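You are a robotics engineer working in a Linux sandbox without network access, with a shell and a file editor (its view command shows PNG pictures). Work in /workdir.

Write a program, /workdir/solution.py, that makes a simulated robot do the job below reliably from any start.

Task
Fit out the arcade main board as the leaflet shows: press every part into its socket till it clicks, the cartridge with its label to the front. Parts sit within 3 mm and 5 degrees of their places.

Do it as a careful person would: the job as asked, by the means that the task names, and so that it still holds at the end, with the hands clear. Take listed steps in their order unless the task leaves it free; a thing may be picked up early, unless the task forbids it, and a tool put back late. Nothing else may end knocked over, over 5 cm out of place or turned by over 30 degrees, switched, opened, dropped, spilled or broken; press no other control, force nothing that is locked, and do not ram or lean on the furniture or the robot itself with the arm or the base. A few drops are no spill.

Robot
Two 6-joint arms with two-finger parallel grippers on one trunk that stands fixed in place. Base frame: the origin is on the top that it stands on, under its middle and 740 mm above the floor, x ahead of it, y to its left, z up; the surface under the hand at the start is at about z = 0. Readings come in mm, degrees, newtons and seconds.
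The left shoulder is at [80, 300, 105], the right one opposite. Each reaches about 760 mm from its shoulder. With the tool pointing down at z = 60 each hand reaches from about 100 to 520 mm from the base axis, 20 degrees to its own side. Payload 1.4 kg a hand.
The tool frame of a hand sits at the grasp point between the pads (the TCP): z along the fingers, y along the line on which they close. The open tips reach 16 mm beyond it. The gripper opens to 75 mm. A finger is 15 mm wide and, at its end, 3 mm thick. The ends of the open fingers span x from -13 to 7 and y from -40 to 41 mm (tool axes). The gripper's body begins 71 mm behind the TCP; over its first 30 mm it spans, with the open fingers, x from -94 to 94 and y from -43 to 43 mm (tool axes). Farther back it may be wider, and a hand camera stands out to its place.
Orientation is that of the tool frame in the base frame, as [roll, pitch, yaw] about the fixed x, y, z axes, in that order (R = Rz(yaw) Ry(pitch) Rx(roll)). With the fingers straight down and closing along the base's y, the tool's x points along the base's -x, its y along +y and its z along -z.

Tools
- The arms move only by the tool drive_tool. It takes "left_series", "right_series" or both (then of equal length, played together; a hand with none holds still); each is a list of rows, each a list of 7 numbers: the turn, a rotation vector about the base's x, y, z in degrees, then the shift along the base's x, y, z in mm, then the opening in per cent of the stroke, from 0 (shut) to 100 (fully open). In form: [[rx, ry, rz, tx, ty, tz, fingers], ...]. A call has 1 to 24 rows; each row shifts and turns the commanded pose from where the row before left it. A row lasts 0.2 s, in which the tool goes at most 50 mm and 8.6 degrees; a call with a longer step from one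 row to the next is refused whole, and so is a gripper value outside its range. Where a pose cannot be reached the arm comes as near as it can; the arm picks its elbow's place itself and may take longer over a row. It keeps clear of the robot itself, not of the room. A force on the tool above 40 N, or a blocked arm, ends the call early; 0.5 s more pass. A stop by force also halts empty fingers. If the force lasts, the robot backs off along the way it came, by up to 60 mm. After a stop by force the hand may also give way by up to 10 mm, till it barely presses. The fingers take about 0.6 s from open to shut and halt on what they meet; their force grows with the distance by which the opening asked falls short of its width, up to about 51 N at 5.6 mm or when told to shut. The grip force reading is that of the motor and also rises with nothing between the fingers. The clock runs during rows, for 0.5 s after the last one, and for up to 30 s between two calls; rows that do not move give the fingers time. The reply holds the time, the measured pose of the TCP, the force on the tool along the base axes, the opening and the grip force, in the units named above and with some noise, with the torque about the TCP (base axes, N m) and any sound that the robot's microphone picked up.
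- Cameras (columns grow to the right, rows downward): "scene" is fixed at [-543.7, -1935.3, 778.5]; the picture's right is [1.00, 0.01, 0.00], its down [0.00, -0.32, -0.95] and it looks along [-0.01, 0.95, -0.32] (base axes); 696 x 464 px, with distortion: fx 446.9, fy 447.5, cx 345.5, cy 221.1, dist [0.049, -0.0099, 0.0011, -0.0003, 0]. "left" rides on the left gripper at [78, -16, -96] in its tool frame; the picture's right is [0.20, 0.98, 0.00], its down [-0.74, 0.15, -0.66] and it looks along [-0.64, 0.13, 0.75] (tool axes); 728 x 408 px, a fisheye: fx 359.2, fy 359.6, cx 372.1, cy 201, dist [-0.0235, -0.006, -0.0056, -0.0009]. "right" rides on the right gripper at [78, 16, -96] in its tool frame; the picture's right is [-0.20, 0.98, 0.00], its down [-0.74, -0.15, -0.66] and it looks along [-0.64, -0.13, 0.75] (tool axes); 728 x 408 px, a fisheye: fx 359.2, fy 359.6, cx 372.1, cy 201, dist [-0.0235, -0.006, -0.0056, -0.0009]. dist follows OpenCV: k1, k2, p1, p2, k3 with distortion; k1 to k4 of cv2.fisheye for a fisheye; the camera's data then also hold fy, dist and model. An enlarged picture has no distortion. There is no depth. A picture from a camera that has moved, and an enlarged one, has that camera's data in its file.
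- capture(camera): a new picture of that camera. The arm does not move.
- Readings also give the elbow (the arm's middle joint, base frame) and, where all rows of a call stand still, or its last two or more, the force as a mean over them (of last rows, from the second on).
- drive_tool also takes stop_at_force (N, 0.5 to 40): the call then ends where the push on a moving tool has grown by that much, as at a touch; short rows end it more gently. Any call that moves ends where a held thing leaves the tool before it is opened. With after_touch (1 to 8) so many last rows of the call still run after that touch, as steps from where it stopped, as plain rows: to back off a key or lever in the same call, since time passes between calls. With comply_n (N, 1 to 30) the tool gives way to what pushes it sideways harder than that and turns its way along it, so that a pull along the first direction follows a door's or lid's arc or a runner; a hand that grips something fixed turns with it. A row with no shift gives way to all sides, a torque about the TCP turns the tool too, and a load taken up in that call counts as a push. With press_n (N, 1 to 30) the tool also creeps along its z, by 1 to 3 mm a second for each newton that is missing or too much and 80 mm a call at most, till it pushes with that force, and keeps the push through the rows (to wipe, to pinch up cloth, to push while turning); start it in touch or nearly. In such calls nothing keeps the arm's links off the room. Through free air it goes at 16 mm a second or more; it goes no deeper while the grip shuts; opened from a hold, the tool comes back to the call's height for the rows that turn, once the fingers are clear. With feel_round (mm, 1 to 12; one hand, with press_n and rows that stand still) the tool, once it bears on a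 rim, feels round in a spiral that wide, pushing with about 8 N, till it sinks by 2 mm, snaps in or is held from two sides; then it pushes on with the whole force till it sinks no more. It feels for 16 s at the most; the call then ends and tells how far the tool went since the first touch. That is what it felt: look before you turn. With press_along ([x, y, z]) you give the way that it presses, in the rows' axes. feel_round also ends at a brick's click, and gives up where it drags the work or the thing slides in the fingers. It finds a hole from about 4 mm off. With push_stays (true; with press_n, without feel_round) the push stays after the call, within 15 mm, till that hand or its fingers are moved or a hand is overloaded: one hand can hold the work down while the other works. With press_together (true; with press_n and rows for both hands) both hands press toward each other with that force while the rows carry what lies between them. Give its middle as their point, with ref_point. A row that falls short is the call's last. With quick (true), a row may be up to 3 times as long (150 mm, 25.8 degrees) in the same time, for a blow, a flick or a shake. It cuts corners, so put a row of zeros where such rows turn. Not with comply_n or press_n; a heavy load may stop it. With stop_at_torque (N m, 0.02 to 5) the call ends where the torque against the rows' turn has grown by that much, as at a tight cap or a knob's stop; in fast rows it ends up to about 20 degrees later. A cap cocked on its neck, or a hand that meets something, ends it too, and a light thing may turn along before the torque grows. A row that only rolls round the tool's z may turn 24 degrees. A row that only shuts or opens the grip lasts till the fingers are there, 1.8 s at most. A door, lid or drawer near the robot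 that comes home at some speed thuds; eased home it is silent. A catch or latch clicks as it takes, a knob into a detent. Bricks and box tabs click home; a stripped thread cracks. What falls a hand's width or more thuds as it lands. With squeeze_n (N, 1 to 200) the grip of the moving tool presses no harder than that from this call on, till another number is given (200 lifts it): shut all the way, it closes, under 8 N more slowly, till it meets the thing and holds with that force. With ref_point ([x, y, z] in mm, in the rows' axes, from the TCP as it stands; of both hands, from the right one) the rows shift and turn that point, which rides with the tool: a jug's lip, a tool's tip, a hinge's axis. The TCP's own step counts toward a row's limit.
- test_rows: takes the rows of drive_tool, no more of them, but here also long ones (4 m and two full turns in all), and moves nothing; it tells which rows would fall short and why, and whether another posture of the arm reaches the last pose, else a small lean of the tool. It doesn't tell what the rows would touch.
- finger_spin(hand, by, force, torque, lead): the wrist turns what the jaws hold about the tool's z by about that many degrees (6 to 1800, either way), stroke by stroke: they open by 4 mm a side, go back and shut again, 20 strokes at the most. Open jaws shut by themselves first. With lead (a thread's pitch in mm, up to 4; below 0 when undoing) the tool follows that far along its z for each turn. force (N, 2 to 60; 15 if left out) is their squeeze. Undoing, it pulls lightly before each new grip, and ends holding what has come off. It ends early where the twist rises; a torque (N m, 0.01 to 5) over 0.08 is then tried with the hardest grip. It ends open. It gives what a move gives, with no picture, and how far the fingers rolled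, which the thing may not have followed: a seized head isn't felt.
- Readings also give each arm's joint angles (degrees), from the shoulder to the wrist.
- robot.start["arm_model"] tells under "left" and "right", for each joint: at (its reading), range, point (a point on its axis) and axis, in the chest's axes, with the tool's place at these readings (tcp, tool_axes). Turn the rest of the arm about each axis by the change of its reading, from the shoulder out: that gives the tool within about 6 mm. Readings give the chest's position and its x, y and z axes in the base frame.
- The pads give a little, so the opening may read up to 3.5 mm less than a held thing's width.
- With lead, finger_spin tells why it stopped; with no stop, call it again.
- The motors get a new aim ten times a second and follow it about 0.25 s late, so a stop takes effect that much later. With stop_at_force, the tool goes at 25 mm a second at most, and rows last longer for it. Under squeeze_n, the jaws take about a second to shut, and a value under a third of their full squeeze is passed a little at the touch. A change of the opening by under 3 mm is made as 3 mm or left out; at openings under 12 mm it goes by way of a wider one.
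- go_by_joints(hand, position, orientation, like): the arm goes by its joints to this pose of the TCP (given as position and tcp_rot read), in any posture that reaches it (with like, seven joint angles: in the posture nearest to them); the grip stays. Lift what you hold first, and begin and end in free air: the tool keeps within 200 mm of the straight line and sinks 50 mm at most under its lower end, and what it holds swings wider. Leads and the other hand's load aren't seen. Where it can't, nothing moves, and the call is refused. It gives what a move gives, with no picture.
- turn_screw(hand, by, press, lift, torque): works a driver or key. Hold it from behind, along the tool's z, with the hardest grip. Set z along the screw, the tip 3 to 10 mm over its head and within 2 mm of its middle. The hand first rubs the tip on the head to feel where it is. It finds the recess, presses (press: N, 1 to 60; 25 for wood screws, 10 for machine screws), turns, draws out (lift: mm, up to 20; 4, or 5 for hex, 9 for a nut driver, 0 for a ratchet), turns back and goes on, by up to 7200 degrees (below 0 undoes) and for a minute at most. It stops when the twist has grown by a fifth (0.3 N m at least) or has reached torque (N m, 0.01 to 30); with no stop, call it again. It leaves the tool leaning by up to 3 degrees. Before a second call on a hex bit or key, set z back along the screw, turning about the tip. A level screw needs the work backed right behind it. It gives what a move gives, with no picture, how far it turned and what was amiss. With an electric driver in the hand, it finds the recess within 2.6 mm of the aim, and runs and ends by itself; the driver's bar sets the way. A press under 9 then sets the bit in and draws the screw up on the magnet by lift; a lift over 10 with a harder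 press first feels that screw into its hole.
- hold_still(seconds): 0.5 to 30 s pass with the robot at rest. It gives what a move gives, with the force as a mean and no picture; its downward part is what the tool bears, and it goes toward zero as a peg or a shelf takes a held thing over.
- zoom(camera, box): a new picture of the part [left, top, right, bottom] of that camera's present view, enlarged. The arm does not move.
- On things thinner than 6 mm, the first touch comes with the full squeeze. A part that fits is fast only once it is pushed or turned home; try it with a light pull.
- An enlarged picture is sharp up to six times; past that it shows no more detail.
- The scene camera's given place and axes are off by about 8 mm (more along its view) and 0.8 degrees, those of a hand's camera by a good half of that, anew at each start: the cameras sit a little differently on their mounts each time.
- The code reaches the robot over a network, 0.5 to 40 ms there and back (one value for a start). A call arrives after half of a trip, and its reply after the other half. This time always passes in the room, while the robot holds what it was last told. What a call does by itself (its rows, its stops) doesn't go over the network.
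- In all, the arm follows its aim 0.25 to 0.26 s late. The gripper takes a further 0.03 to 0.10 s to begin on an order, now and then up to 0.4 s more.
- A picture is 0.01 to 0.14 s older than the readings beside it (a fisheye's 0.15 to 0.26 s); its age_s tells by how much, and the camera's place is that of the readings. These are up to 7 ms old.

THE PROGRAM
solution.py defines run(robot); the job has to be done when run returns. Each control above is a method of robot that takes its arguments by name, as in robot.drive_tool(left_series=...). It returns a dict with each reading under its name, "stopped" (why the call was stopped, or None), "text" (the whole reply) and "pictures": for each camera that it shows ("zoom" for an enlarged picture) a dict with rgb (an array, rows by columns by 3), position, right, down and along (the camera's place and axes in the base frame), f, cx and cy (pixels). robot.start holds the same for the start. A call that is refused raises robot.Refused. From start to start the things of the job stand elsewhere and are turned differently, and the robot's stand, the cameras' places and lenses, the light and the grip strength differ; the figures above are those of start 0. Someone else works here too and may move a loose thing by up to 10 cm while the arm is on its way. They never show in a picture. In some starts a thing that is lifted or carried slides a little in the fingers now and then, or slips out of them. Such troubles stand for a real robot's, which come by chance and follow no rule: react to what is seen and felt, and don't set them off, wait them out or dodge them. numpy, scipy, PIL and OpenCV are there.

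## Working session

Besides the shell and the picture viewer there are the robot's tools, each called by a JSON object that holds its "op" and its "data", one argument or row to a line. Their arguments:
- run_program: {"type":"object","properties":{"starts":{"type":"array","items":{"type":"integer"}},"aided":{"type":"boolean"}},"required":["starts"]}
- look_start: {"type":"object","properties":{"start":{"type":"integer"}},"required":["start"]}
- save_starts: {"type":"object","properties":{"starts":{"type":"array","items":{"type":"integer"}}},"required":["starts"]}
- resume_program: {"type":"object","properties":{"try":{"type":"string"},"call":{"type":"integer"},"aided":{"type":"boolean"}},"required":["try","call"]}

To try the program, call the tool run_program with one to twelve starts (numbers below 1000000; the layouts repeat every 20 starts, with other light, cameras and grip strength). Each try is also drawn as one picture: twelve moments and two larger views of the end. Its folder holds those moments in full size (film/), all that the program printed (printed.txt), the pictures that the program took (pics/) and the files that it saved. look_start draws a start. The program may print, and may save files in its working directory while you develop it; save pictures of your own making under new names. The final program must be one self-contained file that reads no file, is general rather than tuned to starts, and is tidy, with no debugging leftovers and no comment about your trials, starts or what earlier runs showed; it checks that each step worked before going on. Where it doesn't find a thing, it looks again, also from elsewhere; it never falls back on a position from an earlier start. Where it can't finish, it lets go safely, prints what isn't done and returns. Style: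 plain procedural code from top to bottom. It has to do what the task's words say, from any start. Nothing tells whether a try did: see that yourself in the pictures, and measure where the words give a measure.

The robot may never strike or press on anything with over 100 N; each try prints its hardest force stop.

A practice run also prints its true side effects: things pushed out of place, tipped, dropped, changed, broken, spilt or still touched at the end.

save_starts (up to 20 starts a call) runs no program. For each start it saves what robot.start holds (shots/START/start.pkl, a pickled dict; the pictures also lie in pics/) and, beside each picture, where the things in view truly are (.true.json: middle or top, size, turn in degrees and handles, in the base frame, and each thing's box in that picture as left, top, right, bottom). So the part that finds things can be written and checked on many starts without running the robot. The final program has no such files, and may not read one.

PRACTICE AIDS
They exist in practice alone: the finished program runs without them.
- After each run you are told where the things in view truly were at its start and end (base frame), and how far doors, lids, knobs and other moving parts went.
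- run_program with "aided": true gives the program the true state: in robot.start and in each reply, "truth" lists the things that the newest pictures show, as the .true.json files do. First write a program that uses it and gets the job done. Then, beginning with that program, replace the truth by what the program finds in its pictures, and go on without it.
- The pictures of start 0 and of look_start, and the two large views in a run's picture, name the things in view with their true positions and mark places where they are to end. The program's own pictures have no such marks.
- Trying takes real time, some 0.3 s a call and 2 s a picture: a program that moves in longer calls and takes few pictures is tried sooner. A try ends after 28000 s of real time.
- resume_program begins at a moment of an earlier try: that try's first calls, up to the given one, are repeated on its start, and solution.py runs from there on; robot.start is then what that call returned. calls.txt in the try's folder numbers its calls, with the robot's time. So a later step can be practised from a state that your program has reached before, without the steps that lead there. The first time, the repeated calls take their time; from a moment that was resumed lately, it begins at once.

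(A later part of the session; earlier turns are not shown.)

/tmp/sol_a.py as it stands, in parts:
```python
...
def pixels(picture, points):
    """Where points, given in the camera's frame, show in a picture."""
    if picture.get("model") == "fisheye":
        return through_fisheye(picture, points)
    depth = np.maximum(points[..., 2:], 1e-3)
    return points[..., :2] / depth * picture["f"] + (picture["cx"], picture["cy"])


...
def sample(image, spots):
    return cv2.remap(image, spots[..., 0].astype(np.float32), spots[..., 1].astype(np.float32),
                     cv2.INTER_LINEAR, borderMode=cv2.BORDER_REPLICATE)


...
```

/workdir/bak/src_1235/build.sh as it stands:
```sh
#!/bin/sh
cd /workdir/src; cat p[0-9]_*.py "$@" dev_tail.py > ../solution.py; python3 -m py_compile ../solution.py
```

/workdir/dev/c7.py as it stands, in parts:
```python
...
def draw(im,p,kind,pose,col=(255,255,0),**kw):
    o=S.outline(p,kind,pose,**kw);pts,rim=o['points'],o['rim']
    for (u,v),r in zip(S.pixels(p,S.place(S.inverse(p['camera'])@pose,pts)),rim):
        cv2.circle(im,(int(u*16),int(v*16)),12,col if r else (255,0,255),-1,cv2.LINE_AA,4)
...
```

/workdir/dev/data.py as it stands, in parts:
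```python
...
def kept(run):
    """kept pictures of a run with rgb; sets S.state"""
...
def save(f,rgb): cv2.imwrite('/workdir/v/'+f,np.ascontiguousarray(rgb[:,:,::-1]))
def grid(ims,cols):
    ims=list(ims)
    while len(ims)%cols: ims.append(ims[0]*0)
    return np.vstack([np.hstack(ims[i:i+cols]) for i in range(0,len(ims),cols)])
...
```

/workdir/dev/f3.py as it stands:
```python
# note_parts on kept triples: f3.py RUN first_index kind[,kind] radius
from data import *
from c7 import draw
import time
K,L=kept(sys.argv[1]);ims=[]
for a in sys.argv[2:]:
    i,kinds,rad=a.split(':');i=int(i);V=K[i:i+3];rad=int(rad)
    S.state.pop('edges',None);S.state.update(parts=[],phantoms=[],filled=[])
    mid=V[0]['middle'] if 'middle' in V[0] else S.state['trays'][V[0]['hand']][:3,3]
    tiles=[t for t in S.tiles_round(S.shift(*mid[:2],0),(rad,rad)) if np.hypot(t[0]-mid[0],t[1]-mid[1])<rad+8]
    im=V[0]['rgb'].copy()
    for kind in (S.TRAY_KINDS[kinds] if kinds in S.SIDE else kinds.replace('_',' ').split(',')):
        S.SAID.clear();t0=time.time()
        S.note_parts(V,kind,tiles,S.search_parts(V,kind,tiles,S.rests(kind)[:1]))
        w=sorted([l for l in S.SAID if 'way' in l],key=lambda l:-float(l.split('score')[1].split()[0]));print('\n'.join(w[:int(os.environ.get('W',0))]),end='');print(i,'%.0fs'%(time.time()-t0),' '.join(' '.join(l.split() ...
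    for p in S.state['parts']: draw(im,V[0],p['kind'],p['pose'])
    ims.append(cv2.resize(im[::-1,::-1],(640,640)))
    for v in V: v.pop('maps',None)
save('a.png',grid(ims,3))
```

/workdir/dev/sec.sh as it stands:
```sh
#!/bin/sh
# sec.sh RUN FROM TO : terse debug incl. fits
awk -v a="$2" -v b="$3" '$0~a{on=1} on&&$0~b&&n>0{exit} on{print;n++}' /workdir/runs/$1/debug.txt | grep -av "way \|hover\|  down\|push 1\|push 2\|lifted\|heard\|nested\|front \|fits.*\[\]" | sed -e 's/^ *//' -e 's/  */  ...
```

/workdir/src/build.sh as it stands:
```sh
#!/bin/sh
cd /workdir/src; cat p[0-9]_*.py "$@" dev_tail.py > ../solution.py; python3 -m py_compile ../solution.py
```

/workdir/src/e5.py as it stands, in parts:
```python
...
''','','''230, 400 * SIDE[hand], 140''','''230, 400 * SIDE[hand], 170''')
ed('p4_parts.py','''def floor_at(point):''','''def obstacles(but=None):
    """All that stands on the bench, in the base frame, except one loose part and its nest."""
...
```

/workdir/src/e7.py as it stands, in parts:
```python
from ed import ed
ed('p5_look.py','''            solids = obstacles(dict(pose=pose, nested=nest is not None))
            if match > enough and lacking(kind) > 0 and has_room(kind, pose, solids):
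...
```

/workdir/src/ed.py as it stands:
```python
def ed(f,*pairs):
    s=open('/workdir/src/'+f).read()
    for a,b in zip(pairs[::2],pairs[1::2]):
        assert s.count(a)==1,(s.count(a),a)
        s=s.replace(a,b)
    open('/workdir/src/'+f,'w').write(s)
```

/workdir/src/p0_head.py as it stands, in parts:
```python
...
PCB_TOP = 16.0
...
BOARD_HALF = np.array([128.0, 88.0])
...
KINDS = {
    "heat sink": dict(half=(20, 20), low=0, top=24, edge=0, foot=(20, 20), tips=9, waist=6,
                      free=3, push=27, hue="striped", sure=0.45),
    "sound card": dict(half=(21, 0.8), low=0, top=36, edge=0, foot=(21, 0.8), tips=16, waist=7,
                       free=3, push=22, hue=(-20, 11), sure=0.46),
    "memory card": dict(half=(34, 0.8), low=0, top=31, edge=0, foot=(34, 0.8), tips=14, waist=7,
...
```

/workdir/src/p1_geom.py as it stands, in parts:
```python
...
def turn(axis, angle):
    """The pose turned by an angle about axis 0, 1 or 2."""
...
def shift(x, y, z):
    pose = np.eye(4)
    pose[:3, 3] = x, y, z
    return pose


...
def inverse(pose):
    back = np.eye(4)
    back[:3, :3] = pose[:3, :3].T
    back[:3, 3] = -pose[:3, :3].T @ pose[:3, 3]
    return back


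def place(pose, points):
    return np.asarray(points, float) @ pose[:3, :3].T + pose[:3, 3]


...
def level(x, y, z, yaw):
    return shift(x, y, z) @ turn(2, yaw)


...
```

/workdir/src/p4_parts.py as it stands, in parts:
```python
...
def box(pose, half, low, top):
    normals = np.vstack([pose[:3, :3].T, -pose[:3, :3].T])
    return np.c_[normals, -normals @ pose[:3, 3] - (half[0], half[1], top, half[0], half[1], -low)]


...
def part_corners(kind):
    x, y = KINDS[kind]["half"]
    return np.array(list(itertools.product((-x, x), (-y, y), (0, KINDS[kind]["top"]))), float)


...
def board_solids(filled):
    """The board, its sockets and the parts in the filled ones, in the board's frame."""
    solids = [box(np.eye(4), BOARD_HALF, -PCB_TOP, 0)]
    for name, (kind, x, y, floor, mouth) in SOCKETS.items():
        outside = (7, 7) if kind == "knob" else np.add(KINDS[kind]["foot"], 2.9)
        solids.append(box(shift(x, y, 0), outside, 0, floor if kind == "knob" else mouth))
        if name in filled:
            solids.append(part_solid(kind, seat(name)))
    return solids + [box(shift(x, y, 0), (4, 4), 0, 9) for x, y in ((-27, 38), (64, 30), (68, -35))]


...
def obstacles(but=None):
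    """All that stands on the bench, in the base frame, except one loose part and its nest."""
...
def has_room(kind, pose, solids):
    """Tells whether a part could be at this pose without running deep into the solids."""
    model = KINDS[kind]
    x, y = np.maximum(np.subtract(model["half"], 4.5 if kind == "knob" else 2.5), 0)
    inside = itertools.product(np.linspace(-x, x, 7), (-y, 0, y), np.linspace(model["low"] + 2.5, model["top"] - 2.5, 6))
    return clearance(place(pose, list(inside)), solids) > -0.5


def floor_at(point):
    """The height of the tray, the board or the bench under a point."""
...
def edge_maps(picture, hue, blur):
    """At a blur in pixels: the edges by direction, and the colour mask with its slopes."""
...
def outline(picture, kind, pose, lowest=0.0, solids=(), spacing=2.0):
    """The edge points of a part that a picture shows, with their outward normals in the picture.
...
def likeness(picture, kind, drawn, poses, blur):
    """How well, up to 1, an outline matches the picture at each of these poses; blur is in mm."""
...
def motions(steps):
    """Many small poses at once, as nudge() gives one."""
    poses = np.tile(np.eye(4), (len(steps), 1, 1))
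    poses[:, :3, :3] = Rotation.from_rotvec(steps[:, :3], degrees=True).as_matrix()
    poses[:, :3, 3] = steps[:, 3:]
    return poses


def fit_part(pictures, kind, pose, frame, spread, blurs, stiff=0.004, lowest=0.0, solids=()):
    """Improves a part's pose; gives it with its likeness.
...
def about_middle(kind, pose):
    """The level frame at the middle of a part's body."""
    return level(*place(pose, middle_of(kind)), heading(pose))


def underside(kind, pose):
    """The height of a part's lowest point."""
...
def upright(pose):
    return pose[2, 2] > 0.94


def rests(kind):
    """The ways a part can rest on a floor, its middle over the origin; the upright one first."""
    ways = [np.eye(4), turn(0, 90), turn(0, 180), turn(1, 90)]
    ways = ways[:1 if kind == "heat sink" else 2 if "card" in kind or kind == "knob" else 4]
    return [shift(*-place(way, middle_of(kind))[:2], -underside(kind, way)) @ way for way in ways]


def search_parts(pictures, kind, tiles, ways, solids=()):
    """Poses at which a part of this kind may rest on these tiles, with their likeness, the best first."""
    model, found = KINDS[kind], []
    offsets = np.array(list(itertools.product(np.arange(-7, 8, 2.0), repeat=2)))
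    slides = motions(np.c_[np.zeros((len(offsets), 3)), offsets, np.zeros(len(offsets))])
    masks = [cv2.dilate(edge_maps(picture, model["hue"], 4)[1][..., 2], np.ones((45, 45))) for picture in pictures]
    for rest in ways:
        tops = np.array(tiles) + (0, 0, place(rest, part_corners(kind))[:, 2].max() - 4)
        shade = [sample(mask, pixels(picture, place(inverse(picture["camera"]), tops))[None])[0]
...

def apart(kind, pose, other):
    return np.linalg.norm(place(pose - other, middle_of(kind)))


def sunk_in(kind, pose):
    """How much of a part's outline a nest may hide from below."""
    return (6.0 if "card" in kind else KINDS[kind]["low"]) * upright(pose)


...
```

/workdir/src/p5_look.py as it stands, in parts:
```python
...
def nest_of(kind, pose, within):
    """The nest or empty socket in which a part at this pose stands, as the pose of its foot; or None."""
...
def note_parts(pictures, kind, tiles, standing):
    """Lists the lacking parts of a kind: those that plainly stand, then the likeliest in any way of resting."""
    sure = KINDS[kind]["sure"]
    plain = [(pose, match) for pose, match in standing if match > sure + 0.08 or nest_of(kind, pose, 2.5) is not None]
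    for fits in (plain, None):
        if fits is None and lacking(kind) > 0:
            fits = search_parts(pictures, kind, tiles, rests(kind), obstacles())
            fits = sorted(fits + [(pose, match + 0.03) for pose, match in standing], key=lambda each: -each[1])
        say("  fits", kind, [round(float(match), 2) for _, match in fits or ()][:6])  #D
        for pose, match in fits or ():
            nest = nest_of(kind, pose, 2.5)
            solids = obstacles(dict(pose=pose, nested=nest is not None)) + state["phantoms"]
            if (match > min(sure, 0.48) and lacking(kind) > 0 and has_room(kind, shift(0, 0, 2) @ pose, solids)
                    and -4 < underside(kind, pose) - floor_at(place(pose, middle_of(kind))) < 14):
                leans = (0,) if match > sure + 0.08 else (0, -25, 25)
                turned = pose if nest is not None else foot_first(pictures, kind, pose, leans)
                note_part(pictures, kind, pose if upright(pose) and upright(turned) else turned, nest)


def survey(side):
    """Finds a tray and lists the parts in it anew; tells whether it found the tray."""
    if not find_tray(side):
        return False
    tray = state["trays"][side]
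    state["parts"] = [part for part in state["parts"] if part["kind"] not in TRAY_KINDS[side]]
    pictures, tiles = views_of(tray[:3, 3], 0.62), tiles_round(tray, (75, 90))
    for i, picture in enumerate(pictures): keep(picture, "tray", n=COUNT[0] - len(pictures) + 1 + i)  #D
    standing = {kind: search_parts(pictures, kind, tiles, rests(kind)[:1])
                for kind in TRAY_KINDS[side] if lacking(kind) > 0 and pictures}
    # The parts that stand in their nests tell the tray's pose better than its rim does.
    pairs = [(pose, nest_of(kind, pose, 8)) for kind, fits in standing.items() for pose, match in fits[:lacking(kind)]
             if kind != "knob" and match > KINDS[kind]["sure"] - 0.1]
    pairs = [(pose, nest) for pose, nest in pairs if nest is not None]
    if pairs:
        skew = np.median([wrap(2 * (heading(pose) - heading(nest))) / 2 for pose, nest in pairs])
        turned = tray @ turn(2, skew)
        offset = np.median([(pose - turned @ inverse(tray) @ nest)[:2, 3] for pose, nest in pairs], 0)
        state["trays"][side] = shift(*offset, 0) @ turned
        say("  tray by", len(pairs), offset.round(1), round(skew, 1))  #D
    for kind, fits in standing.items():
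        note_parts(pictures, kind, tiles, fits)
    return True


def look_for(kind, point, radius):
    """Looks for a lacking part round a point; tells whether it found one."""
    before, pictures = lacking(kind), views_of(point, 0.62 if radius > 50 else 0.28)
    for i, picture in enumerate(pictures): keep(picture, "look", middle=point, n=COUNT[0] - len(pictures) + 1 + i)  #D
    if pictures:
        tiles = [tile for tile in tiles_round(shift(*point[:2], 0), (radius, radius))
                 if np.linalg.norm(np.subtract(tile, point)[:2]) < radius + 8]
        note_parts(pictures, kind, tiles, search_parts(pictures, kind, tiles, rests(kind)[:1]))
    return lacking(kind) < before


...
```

```bash
cd /workdir/dev; grep -a "DRIVE" ../runs/033_start0/debug.txt | cut -c1-420; echo; ./sec.sh 033_start6 "^DROP CPU" "^SOUND" | cut -c1-1200; echo; ./sec.sh 033_start6 "^DROP SOUND" "^RAM 2" | cut -c1-1200; echo;  ./sec.sh 033_start12 "^DROP RAM 1" "^GAME" | cut -c1-1300; echo; ./sec.sh 033_start14 "^DROP CPU" "^SOUND" | cut -c1-2000
```

```text
   DRIVE ["left hand out of reach, approached as far as the arm can: row 3 (row 3: the arm would meet the robot's body; short by 21.0 mm and 0.0 degrees)", "left joints allow a turn about the tool's z of: [90.0, 0.0]"]
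   DRIVE ["left hand out of reach, approached as far as the arm can: row 2 (row 2: the arm would meet the robot's body; short by 4.0 mm and 0.0 degrees)", "left joints allow a turn about the tool's z of: [90.0, 0.0]"]
   DRIVE ["left hand out of reach, approached as far as the arm can: row 3 (row 3: the arm would meet the robot's body; short by 23.0 mm and 0.0 degrees)", "left joints allow a turn about the tool's z of: [90.0, 0.0]"]
   DRIVE astray [-0.1  1.2 -3.7  2.5  0.5  0.4]
   DRIVE ["left joints allow a turn about the tool's z of: [110.0, -130.0]", 'the left forearm leant on something, up to 35 N', 'stops so far: 1', 'stopped in row 24 (left hand): the arm was blocked (forearm on something outside); the commanded pose is now the measured one']
   DRIVE ["left joints allow a turn about the tool's z of: [150.0, -90.0]", 'the left forearm leant on something, up to 35 N', 'hardest press of base, trunk or arm so far: 31 N', 'stops so far: 2', 'stopped in row 15 (left hand): the arm was blocked (forearm on something outside); the commanded pose is now the measured one']
   DRIVE astray [ 3.4  0.1  0.7 -1.2  0.4  0.5]
   DRIVE astray [-2.1  3.9 -5.6  1.8  0.1 -2.1]

 DROP CPU 0.21 [323. 146. 117.] call 101 |  FAILED CPU | [16] fits heat sink [0.27, 0.26] |  tray 0.91 [364.7 238.1] -92 | [19] tray by 4 [3.5 -1.7] 2.2 |  fits heat sink [0.2, 0.19] |  fits sound card [0.63] |  fits memory card [0.61, 0.52] |  fits cartridge [0.59] | [22] fits heat sink [0.24, 0.24] | [25] fits heat sink [0.29, 0.26] | [28] fits heat sink [0.22, 0.2] | [31] fits heat sink [0.32, 0.3] | [34] fits heat sink [0.25, 0.25] | [37] fits heat sink [0.25, 0.24] | [40] fits heat sink [0.23, 0.23] | [43] fits heat sink [0.23, 0.22] | [46] fits heat sink [0.22, 0.22] | [52] fits heat sink [0.22, 0.21] |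 [55] fits heat sink [0.24, 0.24] | [58] fits heat sink [0.18, 0.18] | 

 DROP SOUND 0.7 [313. -9. 138.] call 266 |  FAILED SOUND | [68] fits sound card [0.21, 0.21] |  tray 0.92 [363.2 238.1] -92 | [71] tray by 3 [4.4 -1.5] 2.4 |  fits heat sink [0.21, 0.21] |  fits memory card [0.71, 0.64] |  fits cartridge [0.79] | [74] fits sound card [0.23, 0.23] | [77] fits sound card [0.62, 0.62] |  found sound card [314.5 -11.8 16.8] heading 76 tilt 72  | [80] fits sound card [0.59, 0.59] |  found sound card [314.8 -11.9 16.9] heading 76 tilt 71  |  SOUND 1000 None call 322 |  LAY ANEW right [390. -12. 1.] | [81] standing 0.78 [-1.3 -0.7 0.4 -0.3 -1.6 0.2] z 17.1 | [82] standing 0.82 [-0.4 -0.6 -0. -0.2 -2. 0. ] z 17.2 | [83] standing 0.81 [0. -0.1 -0.1 0.4 -1. -0. ] z 17.2 |  miss [1. -0.2 1.8] | [84] standing 0.80 [0.1 0.1 0.3 -1.2 1. -0. ] z 17.1 |  miss [-0.5 1.7 -0.5] | [85] standing 0.81 [-0. -0.2 -0.1 0.1 -0.2 0. ] z 17.1 |  miss [0.4 -0.8 -0.5] |  bad width 0.0 | [88] fits sound card [0.7, 0.48] |  found sound card [315.1 -11.9 16.8] heading 77 tilt 72  | [91] fits sound card [0.59, 0.59] |  found sound card [315.1 -11.3 16.9] heading 76 tilt 72  |  SOUND 1000 None call 350 |  LAY ANEW right [390. -12. 1.] | [92] standing 0.79 [-1.3 -0.3 0.3 -0.3 -2.1 0.

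 DROP RAM 1 0.67 [306. 167. 127.] call 488 |  FAILED RAM 1 | [151] fits memory card [0.6] |  fits memory card [0.63, 0.47] |  found memory card [325.4 145.3 0. ] heading -84 tilt 0  |  RAM 1 48 ('RAM 1', 'left', 0, -30) call 500 | [152] standing 0.27 [-0. -0. -0.1 -6.9 5.7 -0. ] z -0.0 |  FAILED RAM 1 | [155] fits memory card [0.57] |  fits memory card [0.79, 0.6] |  tray 0.85 [256.5 290. ] -90 | [158] fits memory card [0.23, 0.23] |  fits cartridge [0.17, 0.15] | [161] fits memory card [0.61, 0.39] | [164] fits memory card [0.63] |  fits memory card [0.66, 0.49] | [167] fits memory card [0.27, 0.26] | [170] fits memory card [0.7, 0.61] |  fits memory card [0.73, 0.64] | [173] fits memory card [0.63] |  fits memory card [0.66, 0.5] | [185] fits memory card [0.25, 0.22] | [191] fits memory card [0.31, 0.31] | [194] fits memory card [0.35, 0.33] | [197] fits memory card [0.27, 0.25] |  tray 0.87 [256.5 290. ] -90 | [200] fits memory card [0.24, 0.24] |  fits cartridge [0.2] | [203] fits cartridge [0.57, 0.55] |  found cartridge [353.4 -23.1 0. ] heading -89 tilt 0  | 

 DROP CPU 0.05 [314. 196. 115.] call 74 |  FAILED CPU | [12] fits heat sink [0.28, 0.27] |  tray 0.91 [354.3 241.3] -92 | [15] tray by 4 [6.2 -1.1] 2.3 |  fits heat sink [0.44, 0.41] |  fits sound card [0.75] |  fits memory card [0.64, 0.59] |  fits cartridge [0.67] | [18] fits heat sink [0.31, 0.28] | [21] fits heat sink [0.32, 0.3] | [24] fits heat sink [0.32, 0.29] | [27] fits heat sink [0.48, 0.45] |  found heat sink [309.3 203.8 5. ] heading -137 tilt 0  |  CPU 0 ('CPU', 'left', 1, 0) call 137 | [28] standing 0.25 [-0. 0. 0.1 -2.3 0.1 -0. ] z 5.0 |  FAILED CPU | [31] fits heat sink [0.48, 0.45] |  found heat sink [308.9 203.2 5. ] heading -134 tilt 0  |  CPU 11 ('CPU', 'left', 1, -10) call 147 | [32] standing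 0.27 [0. 0. 0. -3.4 1.4 -0. ] z 5.0 |  FAILED CPU | [35] fits heat sink [0.46, 0.43] |  found heat sink [309. 203.7 5. ] heading -134 tilt 0  |  CPU 21 ('CPU', 'left', 0, -10) call 156 | [36] standing 0.23 [0. 0. 0.1 -3.6 -4.5 0. ] z 5.0 |  FAILED CPU | [39] fits heat sink [0.43, 0.4] |  tray 0.91 [354.3 241.3] -92 | [42] tray by 4 [6.6 -1.5] 2.4 |  fits heat sink [0.43, 0.4] |  fits sound card [0.75] |  fits memory card [0.66, 0.59] |  fits cartridge [0.68] | [45] fits heat sink [0.36, 0.33] | [48] fits heat sink [0.48, 0.45] |  found heat sink [309.4 203.5 5. ] heading -137 tilt 0  |  CPU 25 ('CPU', 'left', 3, 0) call 196 | [49] standing 0.25 [-0. -0. 0.1 -2.1 0.6 0. ] z 5.0 |  FAILED CPU | [52] fits heat sink [0.48, 0.45] |  found heat sink [309.1 203.5 5. ] heading -134 tilt 0  |  CPU 26 ('CPU', 'left', 1, -20) call 206 | [53] standing 0.26 [0. 0. 0. -0.6 0. 0. ] z 5.0 |  FAILED CPU | [56] fits heat sink [0.47, 0.44] |  found heat sink [309.2 203.1 5. ] heading -134 tilt 0  |  CPU 30 ('CPU', 'left', 0, 10) call 215 | [57] standing 0.25 [0. -0. 0. -2.3 -0.8 -0. ] z 5.0 |  FAILED CPU | [60] fits heat sink [0.46, 0.43] |  found heat sink [309.1 203.2 5. ] heading -134 tilt 0  |  CPU 30 ('CPU', 'left', 0, 0) call 225 | [61] standing 0.23 [0. -0. 0. -5.7 -2
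```

```bash
cd /workdir/dev; cat > m.py <<'E'
# m.py cols width RUN:i,j RUN:i ... : kept pictures from several runs
from data import *
from c7 import draw
cols=int(sys.argv[1]);w=int(sys.argv[2]);ims=[]
for a in sys.argv[3:]:
    run,sel=a.split(':');K,L=kept(run)
    for i in map(int,sel.split(',')):
        p=K[i];im=p['rgb'].copy()
        if 'kind' in p and os.environ.get('O','1')=='1': draw(im,p,p['kind'],p['pose'])
        im=cv2.resize(im[::-1,::-1],(w,w),interpolation=cv2.INTER_AREA)
        cv2.putText(im,'%s %d %s %s'%(run[4:],i,p['tag'],'%.2f'%p['match'] if 'match' in p else ''),(4,14),0,.5,(255,255,0),1);ims.append(im)
    del K,L
save('a.png',grid(ims,cols))
E
python3 m.py 4 450 033_start0:183,123 033_start6:24,79,85 033_start12:150,152,154 033_start14:14,26,28 033_start0:102
```

```text
(no output)
```

View /workdir/v/a.png

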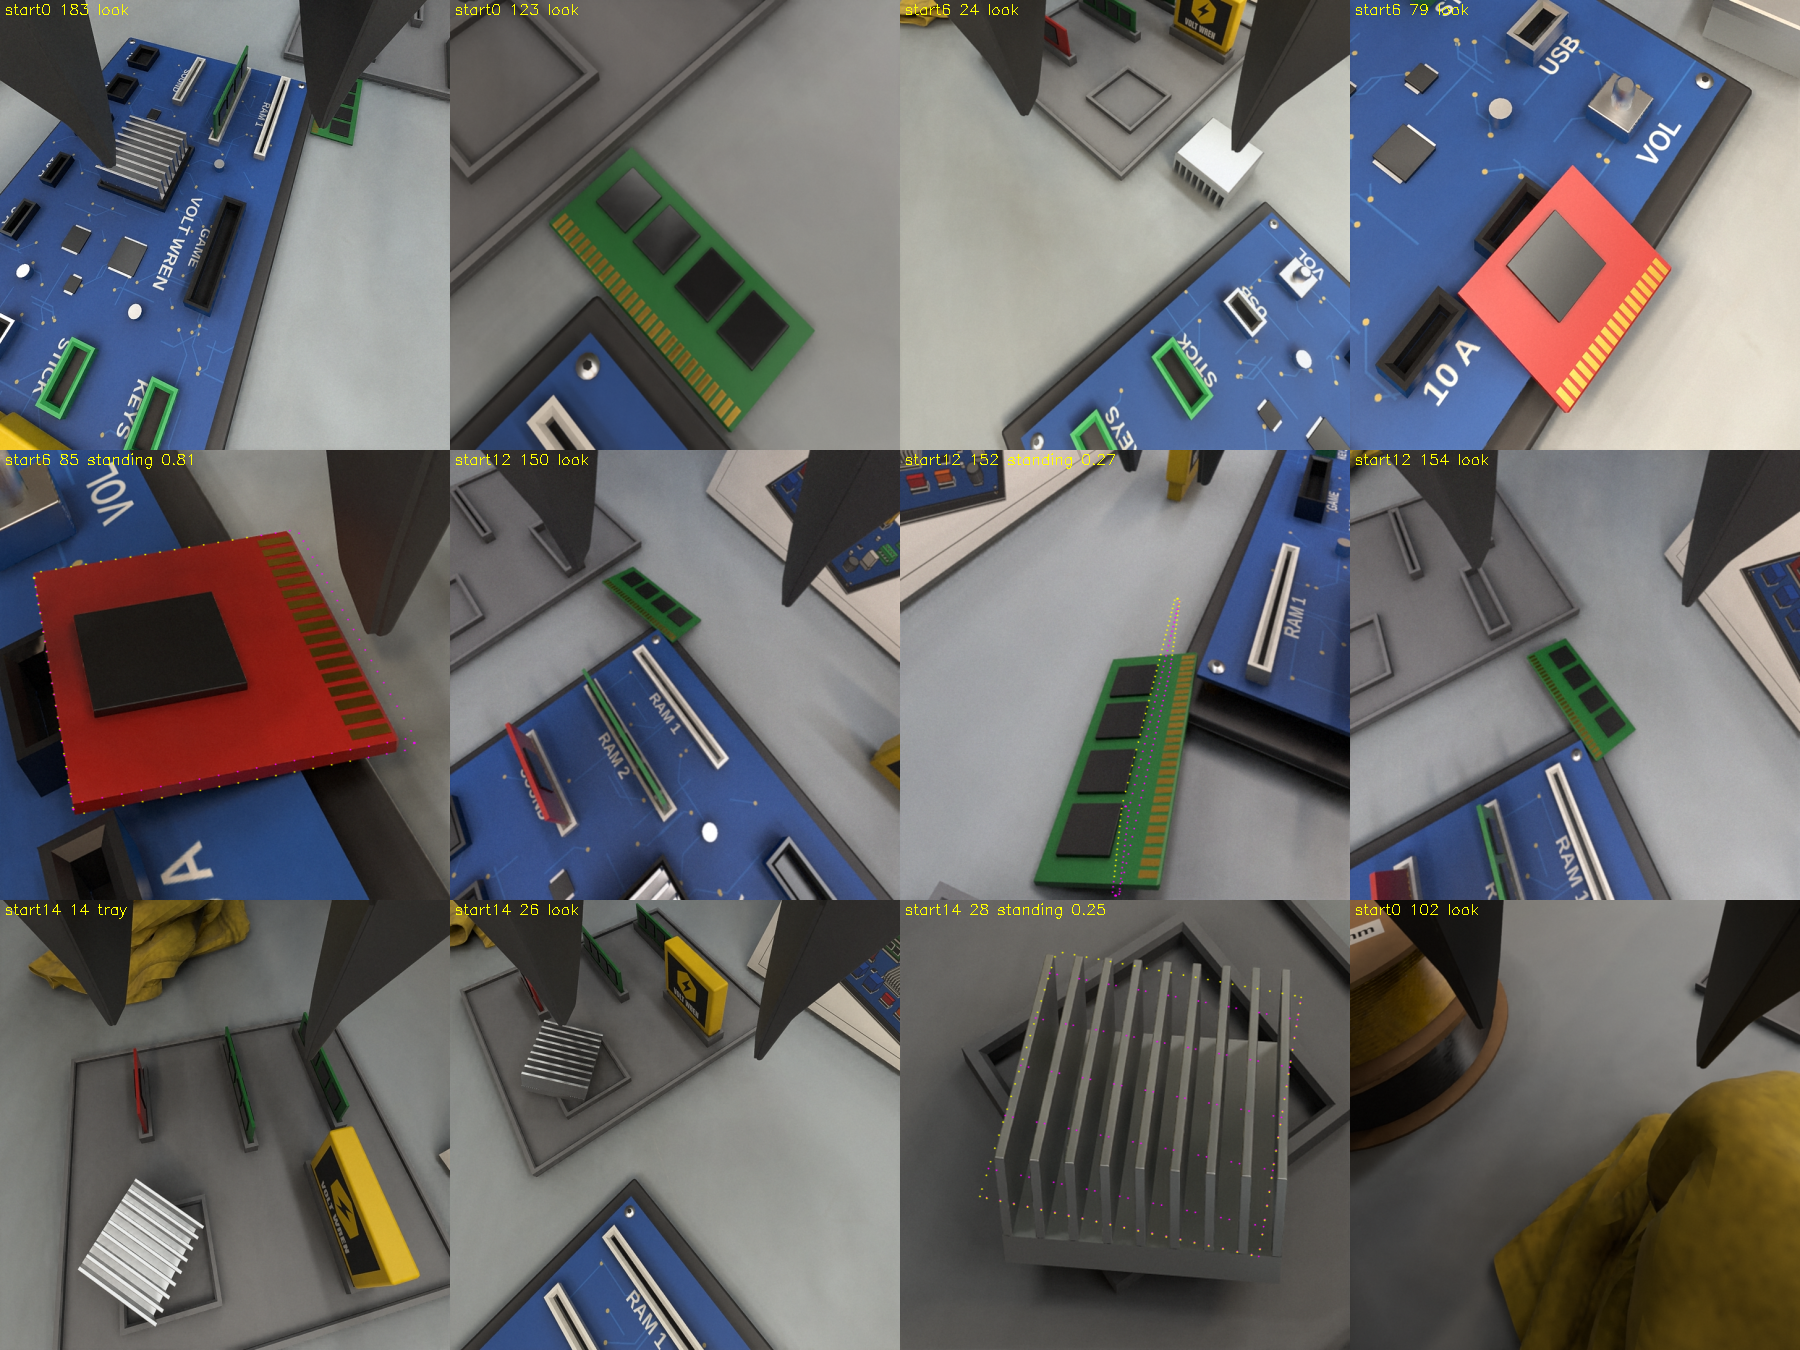

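```bash
cd /workdir/dev; cat > q1.py <<'E'
from data import *
K,L=kept('033_start0')
for a,b in ((36,110),(182,232)):
    last=None
    for i in range(a,min(b,len(K))):
        k=K[i]
        if k['tag']=='look':
            m=tuple(np.round(k['middle'][:2]).astype(int))
            if m!=last: print(i,k['hand'][0],*m,end=' | ')
            last=m
    print()
for j,(n,kw,r) in enumerate(L['log']):
    if 'leant' in r.get('text','') or 'meet the robot' in r.get('text',''): print(j,r['left_position'],r['left_tcp_rot'],r['left_elbow'],r['left_joint angles'])
E
python3 q1.py; python3 m.py 4 450 033_start0:182,184,224,226,99,100,101,103
```

```text
36 l 243 61 | 39 l 348 61 | 42 l 243 181 | 45 l 171 232 | 48 l 170 231 | 50 l 171 231 | 55 l 171 232 | 58 l 171 231 | 65 l 244 180 | 68 l 244 300 | 71 l 349 300 | 74 l 244 60 | 77 l 349 60 | 80 l 454 180 | 82 l 244 420 | 85 l 454 300 | 88 l 349 420 | 91 l 454 60 | 94 r 244 -60 | 97 r 349 -60 | 100 l 454 420 | 103 l 380 216 | 
182 r 277 -81 | 188 r 241 -56 | 191 r 346 -56 | 194 l 346 64 | 197 l 241 64 | 200 r 241 -176 | 203 r 346 -176 | 206 l 451 64 | 209 r 451 -56 | 212 l 241 184 | 215 l 451 184 | 218 r 451 -176 | 221 l 346 304 | 224 r 241 -296 | 227 r 346 -296 | 
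218 [178.4, 225.8, 60.1] [-176.9, -0.1, 121.3] [10.8, 334.9, 357.1] [35.8, -17.7, 0.0, 134.4, 64.6, 87.2, -22.9]
234 [179.7, 223.9, 67.5] [179.1, 0.1, 121.8] [7.9, 341.9, 353.9] [39.2, -19.3, 0.0, 133.7, 65.2, 90.8, -19.0]
250 [180.0, 223.3, 61.8] [-178.4, 0.1, 121.4] [11.0, 336.9, 356.1] [37.3, -17.9, 0.0, 134.1, 64.3, 88.5, -21.4]
379 [316.1, 483.9, 134.1] [179.8, 0.2, -154.2] [148.1, 360.1, 355.0] [-34.4, 19.1, 0.0, 80.1, 80.6, 90.2, -8.5]
380 [311.6, 462.7, 136.4] [178.7, -0.2, -118.0] [132.8, 353.0, 359.1] [-36.0, 15.5, 0.0, 84.4, 80.9, 91.1, 26.0]
381 [260.3, 520.0, 134.9] [179.8, -0.9, 152.6] [107.0, 338.0, 366.1] [-39.3, 8.8, 0.0, 93.0, 78.4, 90.9, -66.8]
382 [259.9, 520.3, 134.9] [179.8, -1.0, 152.7] [107.0, 338.0, 366.1] [-39.4, 8.8, 0.0, 93.0, 78.4, 91.0, -66.7]
383 [365.4, 236.7, 102.6] [-179.9, 0.0, 93.4] [131.0, 275.0, 363.0] [19.2, 12.1, 0.0, 96.2, 71.8, 90.0, -67.4]
```

View /workdir/v/a.png

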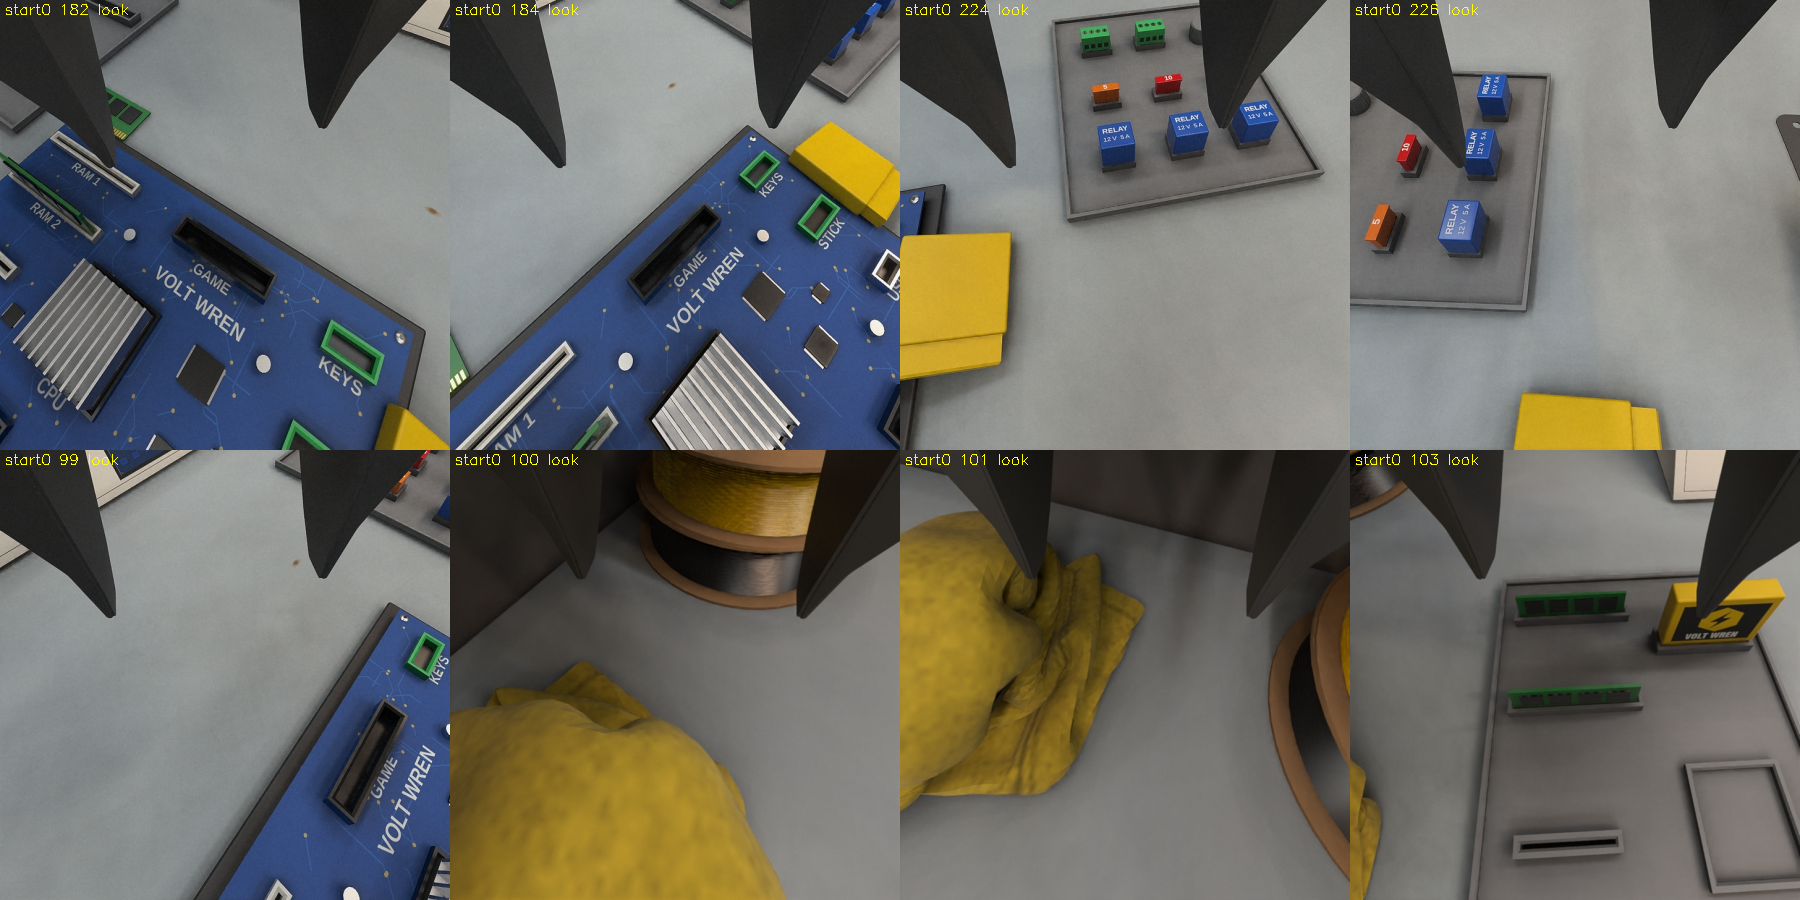

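```bash
cd /workdir/src; PYTHONPATH=. python3 - <<'E'
from ed import ed
s=open('p4_parts.py').read()
a=s.index('def search_parts(');b=s.index('def apart(')
new='''def coarse_poses(pictures, kind, tiles, ways, heights, solids):
    """Distinct poses on these tiles at which a part's outline roughly matches, the best first."""
    model, found, poses = KINDS[kind], [], []
    offsets = np.array(list(itertools.product(range(-7, 8, 2), range(-7, 8, 2), heights)))
    slides = motions(np.c_[np.zeros((len(offsets), 3)), offsets])
    masks = [cv2.dilate(edge_maps(picture, model["hue"], 4)[1][..., 2], np.ones((45, 45))) for picture in pictures]
    for rest in ways:
        tops = np.array(tiles) + (0, 0, place(rest, part_corners(kind))[:, 2].max() - 4)
        shade = [sample(mask, pixels(picture, place(inverse(picture["camera"]), tops))[None])[0]
                 for picture, mask in zip(pictures, masks)]
        circle = 1 if kind == "knob" and upright(rest) else 360 if model["low"] and abs(rest[2, 2]) < 0.5 else 180
        yaws = range(0, circle, 6 if model["half"][0] > 15 else 12)
        for tile in np.nonzero(np.sort(shade, 0)[-2:].mean(0) > (0.3 if kind != "knob" else 0.1))[0]:
            best = 0, None
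            for yaw in yaws:
                pose = level(*tiles[tile], yaw) @ rest
                drawn = [outline(picture, kind, pose, sunk_in(kind, pose), spacing=4.0) for picture in pictures]
                shares = np.array([each["share"] for each in drawn])
                match = shares @ [likeness(picture, kind, each, slides @ pose, 1.3)
                                  for picture, each in zip(pictures, drawn)] / (0.3 + shares.sum())
                if match.max() > best[0]:
                    best = match.max(), slides[match.argmax()] @ pose
            if best[0] > 0.15 and has_room(kind, shift(0, 0, 6) @ best[1], solids):
                found.append(best)
    for _, pose in sorted(found, key=lambda each: -each[0]):
        if all(apart(kind, pose, other) > 9 or np.abs(pose - other)[2, :3].max() > 0.5 for other in poses):
            poses.append(pose)
    return poses[:5 * len(ways)]


def refined(pictures, kind, poses, spread, blurs):
    """These poses fitted to the pictures, each with its likeness, the best first."""
    fits = [fit_part(pictures, kind, pose, about_middle(kind, pose), spread, blurs, lowest=sunk_in(kind, pose))
            for pose in poses]
    return sorted(fits, key=lambda fit: -fit[1])


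def search_standing(pictures, kind, tiles):
    poses = coarse_poses(pictures, kind, tiles, rests(kind)[:1], (0,), ())
    return refined(pictures, kind, poses, (1, 1, 4, 1, 1, 1), (1.0, 0.6))


def search_fallen(pictures, kind, tiles):
    """Fits of a part that rests in any way: on the floor, on top of a nest or socket, or leaning on one."""
    spread, blurs, leaning = (9, 9, 6, 2, 2, 2), (1.6, 1.0, 1.0, 0.6), []
    fits = refined(pictures, kind, coarse_poses(pictures, kind, tiles, rests(kind), (0, 5), obstacles()), spread, blurs)
    for (pose, _), axis, lean in itertools.product(fits[:3], (0, 1), (-20, 20)):
        middle = about_middle(kind, pose)
        pose = middle @ turn(axis, lean) @ inverse(middle) @ pose
        leaning.append(shift(0, 0, floor_at(middle[:2, 3]) - underside(kind, pose)) @ pose)
    return fits + refined(pictures, kind, leaning, spread, (2.5, *blurs))


'''
open('p4_parts.py','w').write(s[:a]+new+s[b:])
ed('p4_parts.py', "solids = [box(np.eye(4), BOARD_HALF, -PCB_TOP, 0)]", "solids = [box(np.eye(4), BOARD_HALF, -PCB_TOP, -3)]")
ed('p5_look.py', """            fits = search_parts(pictures, kind, tiles, rests(kind), obstacles())
            fits = sorted(fits + [(pose, match + 0.03) for pose, match in standing], key=lambda each: -each[1])
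""", """            fits = search_fallen(pictures, kind, tiles) + [(pose, match + 0.03) for pose, match in standing]
            fits.sort(key=lambda fit: -fit[1])
""", """    plain = [(pose, match) for pose, match in standing if match > sure + 0.08 or nest_of(kind, pose, 2.5) is not None]
""", """    plain = [(pose, match) for pose, match in standing
             if nest_of(kind, pose, 2.5) is not None or match > sure + 0.08 and "card" not in kind]
""", "search_parts(pictures, kind, tiles, rests(kind)[:1])\n                for kind", "search_standing(pictures, kind, tiles)\n                for kind",
"note_parts(pictures, kind, tiles, search_parts(pictures, kind, tiles, rests(kind)[:1]))", "note_parts(pictures, kind, tiles, search_standing(pictures, kind, tiles))")
E
./build.sh; cd ../dev; sed -i 's/S.search_parts(V,kind,tiles,S.rests(kind)\[:1\])/S.search_standing(V,kind,tiles)/' f3.py; grep -l search_parts *.py | tr '\n' ' '; 
(python3 f3.py 033_start0 200:cartridge:90 182:cartridge:90 224:cartridge:90; python3 f3.py 033_start12 149:memory_card:90 153:memory_card:90 168:memory_card:90) | cut -c1-260 &
(python3 f3.py 033_start14 10:heat_sink:90 13:heat_sink:90 25:heat_sink:90; python3 f3.py 033_start6 75:sound_card:90;  python3 f3.py 032_start0 43:sound_card:90) | cut -c1-260; wait
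```

```text
c7.py c8.py f1.py oldsol.py 10 33s fits heat sink [] fits heat sink [0.32, 0.31, 0.29, 0.28, 0.28, 0.27]
13 25s fits heat sink [] fits heat sink [0.56, 0.56, 0.56, 0.56, 0.56, 0.56] found heat sink [304.7 207. 11.5] heading -130 tilt 18
25 24s fits heat sink [] fits heat sink [0.67, 0.67, 0.67, 0.67, 0.67, 0.67] found heat sink [304.4 205.2 11.9] heading -130 tilt 18
75 14s fits sound card [] fits sound card [0.62, 0.62, 0.62, 0.62, 0.62, 0.62] found sound card [314.5 -11.8 16.8] heading 76 tilt 72
43 11s fits sound card [] fits sound card [0.73, 0.73, 0.73, 0.73, 0.73, 0.47] found sound card [288.2 139.2 13.1] heading 74 tilt 99
200 53s fits cartridge [] fits cartridge [0.77, 0.77, 0.77, 0.77, 0.77, 0.77] front cartridge [ 0. -0.3] [0. 2.63] found cartridge [ 202. -200.9 15.8] heading 88 tilt 91
182 18s fits cartridge [] fits cartridge [0.63, 0.63, 0.62, 0.6, 0.59, 0.56] front cartridge [ 0. -0.3] [0. 0.35] found cartridge [ 226.8 -165.8 81.4] heading -175 tilt 162
224 38s fits cartridge [] fits cartridge [0.75, 0.75, 0.75, 0.75, 0.75, 0.75] front cartridge [ 0. -0.3] [0. 2.4] found cartridge [ 201.7 -202.5 14. ] heading 88 tilt 89
149 18s fits memory card [] fits memory card [0.63, 0.6, 0.6, 0.6, 0.6, 0.57] found memory card [258.6 92.3 16. ] heading -94 tilt 0 found memory card [250.8 88.3 20. ] heading -94 tilt 14
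153 16s fits memory card [] fits memory card [0.6, 0.57, 0.57, 0.55, 0.55, 0.54] found memory card [260.5 93.2 16. ] heading -94 tilt 0 nested found memory card [257.3 91.2 16. ] heading -94 tilt 0
168 9s fits memory card [0.7] found memory card [258.6 91.8 17.2] heading -94 tilt 0 nested fits memory card [0.73, 0.64, 0.5, 0.5, 0.5, 0.49]
```

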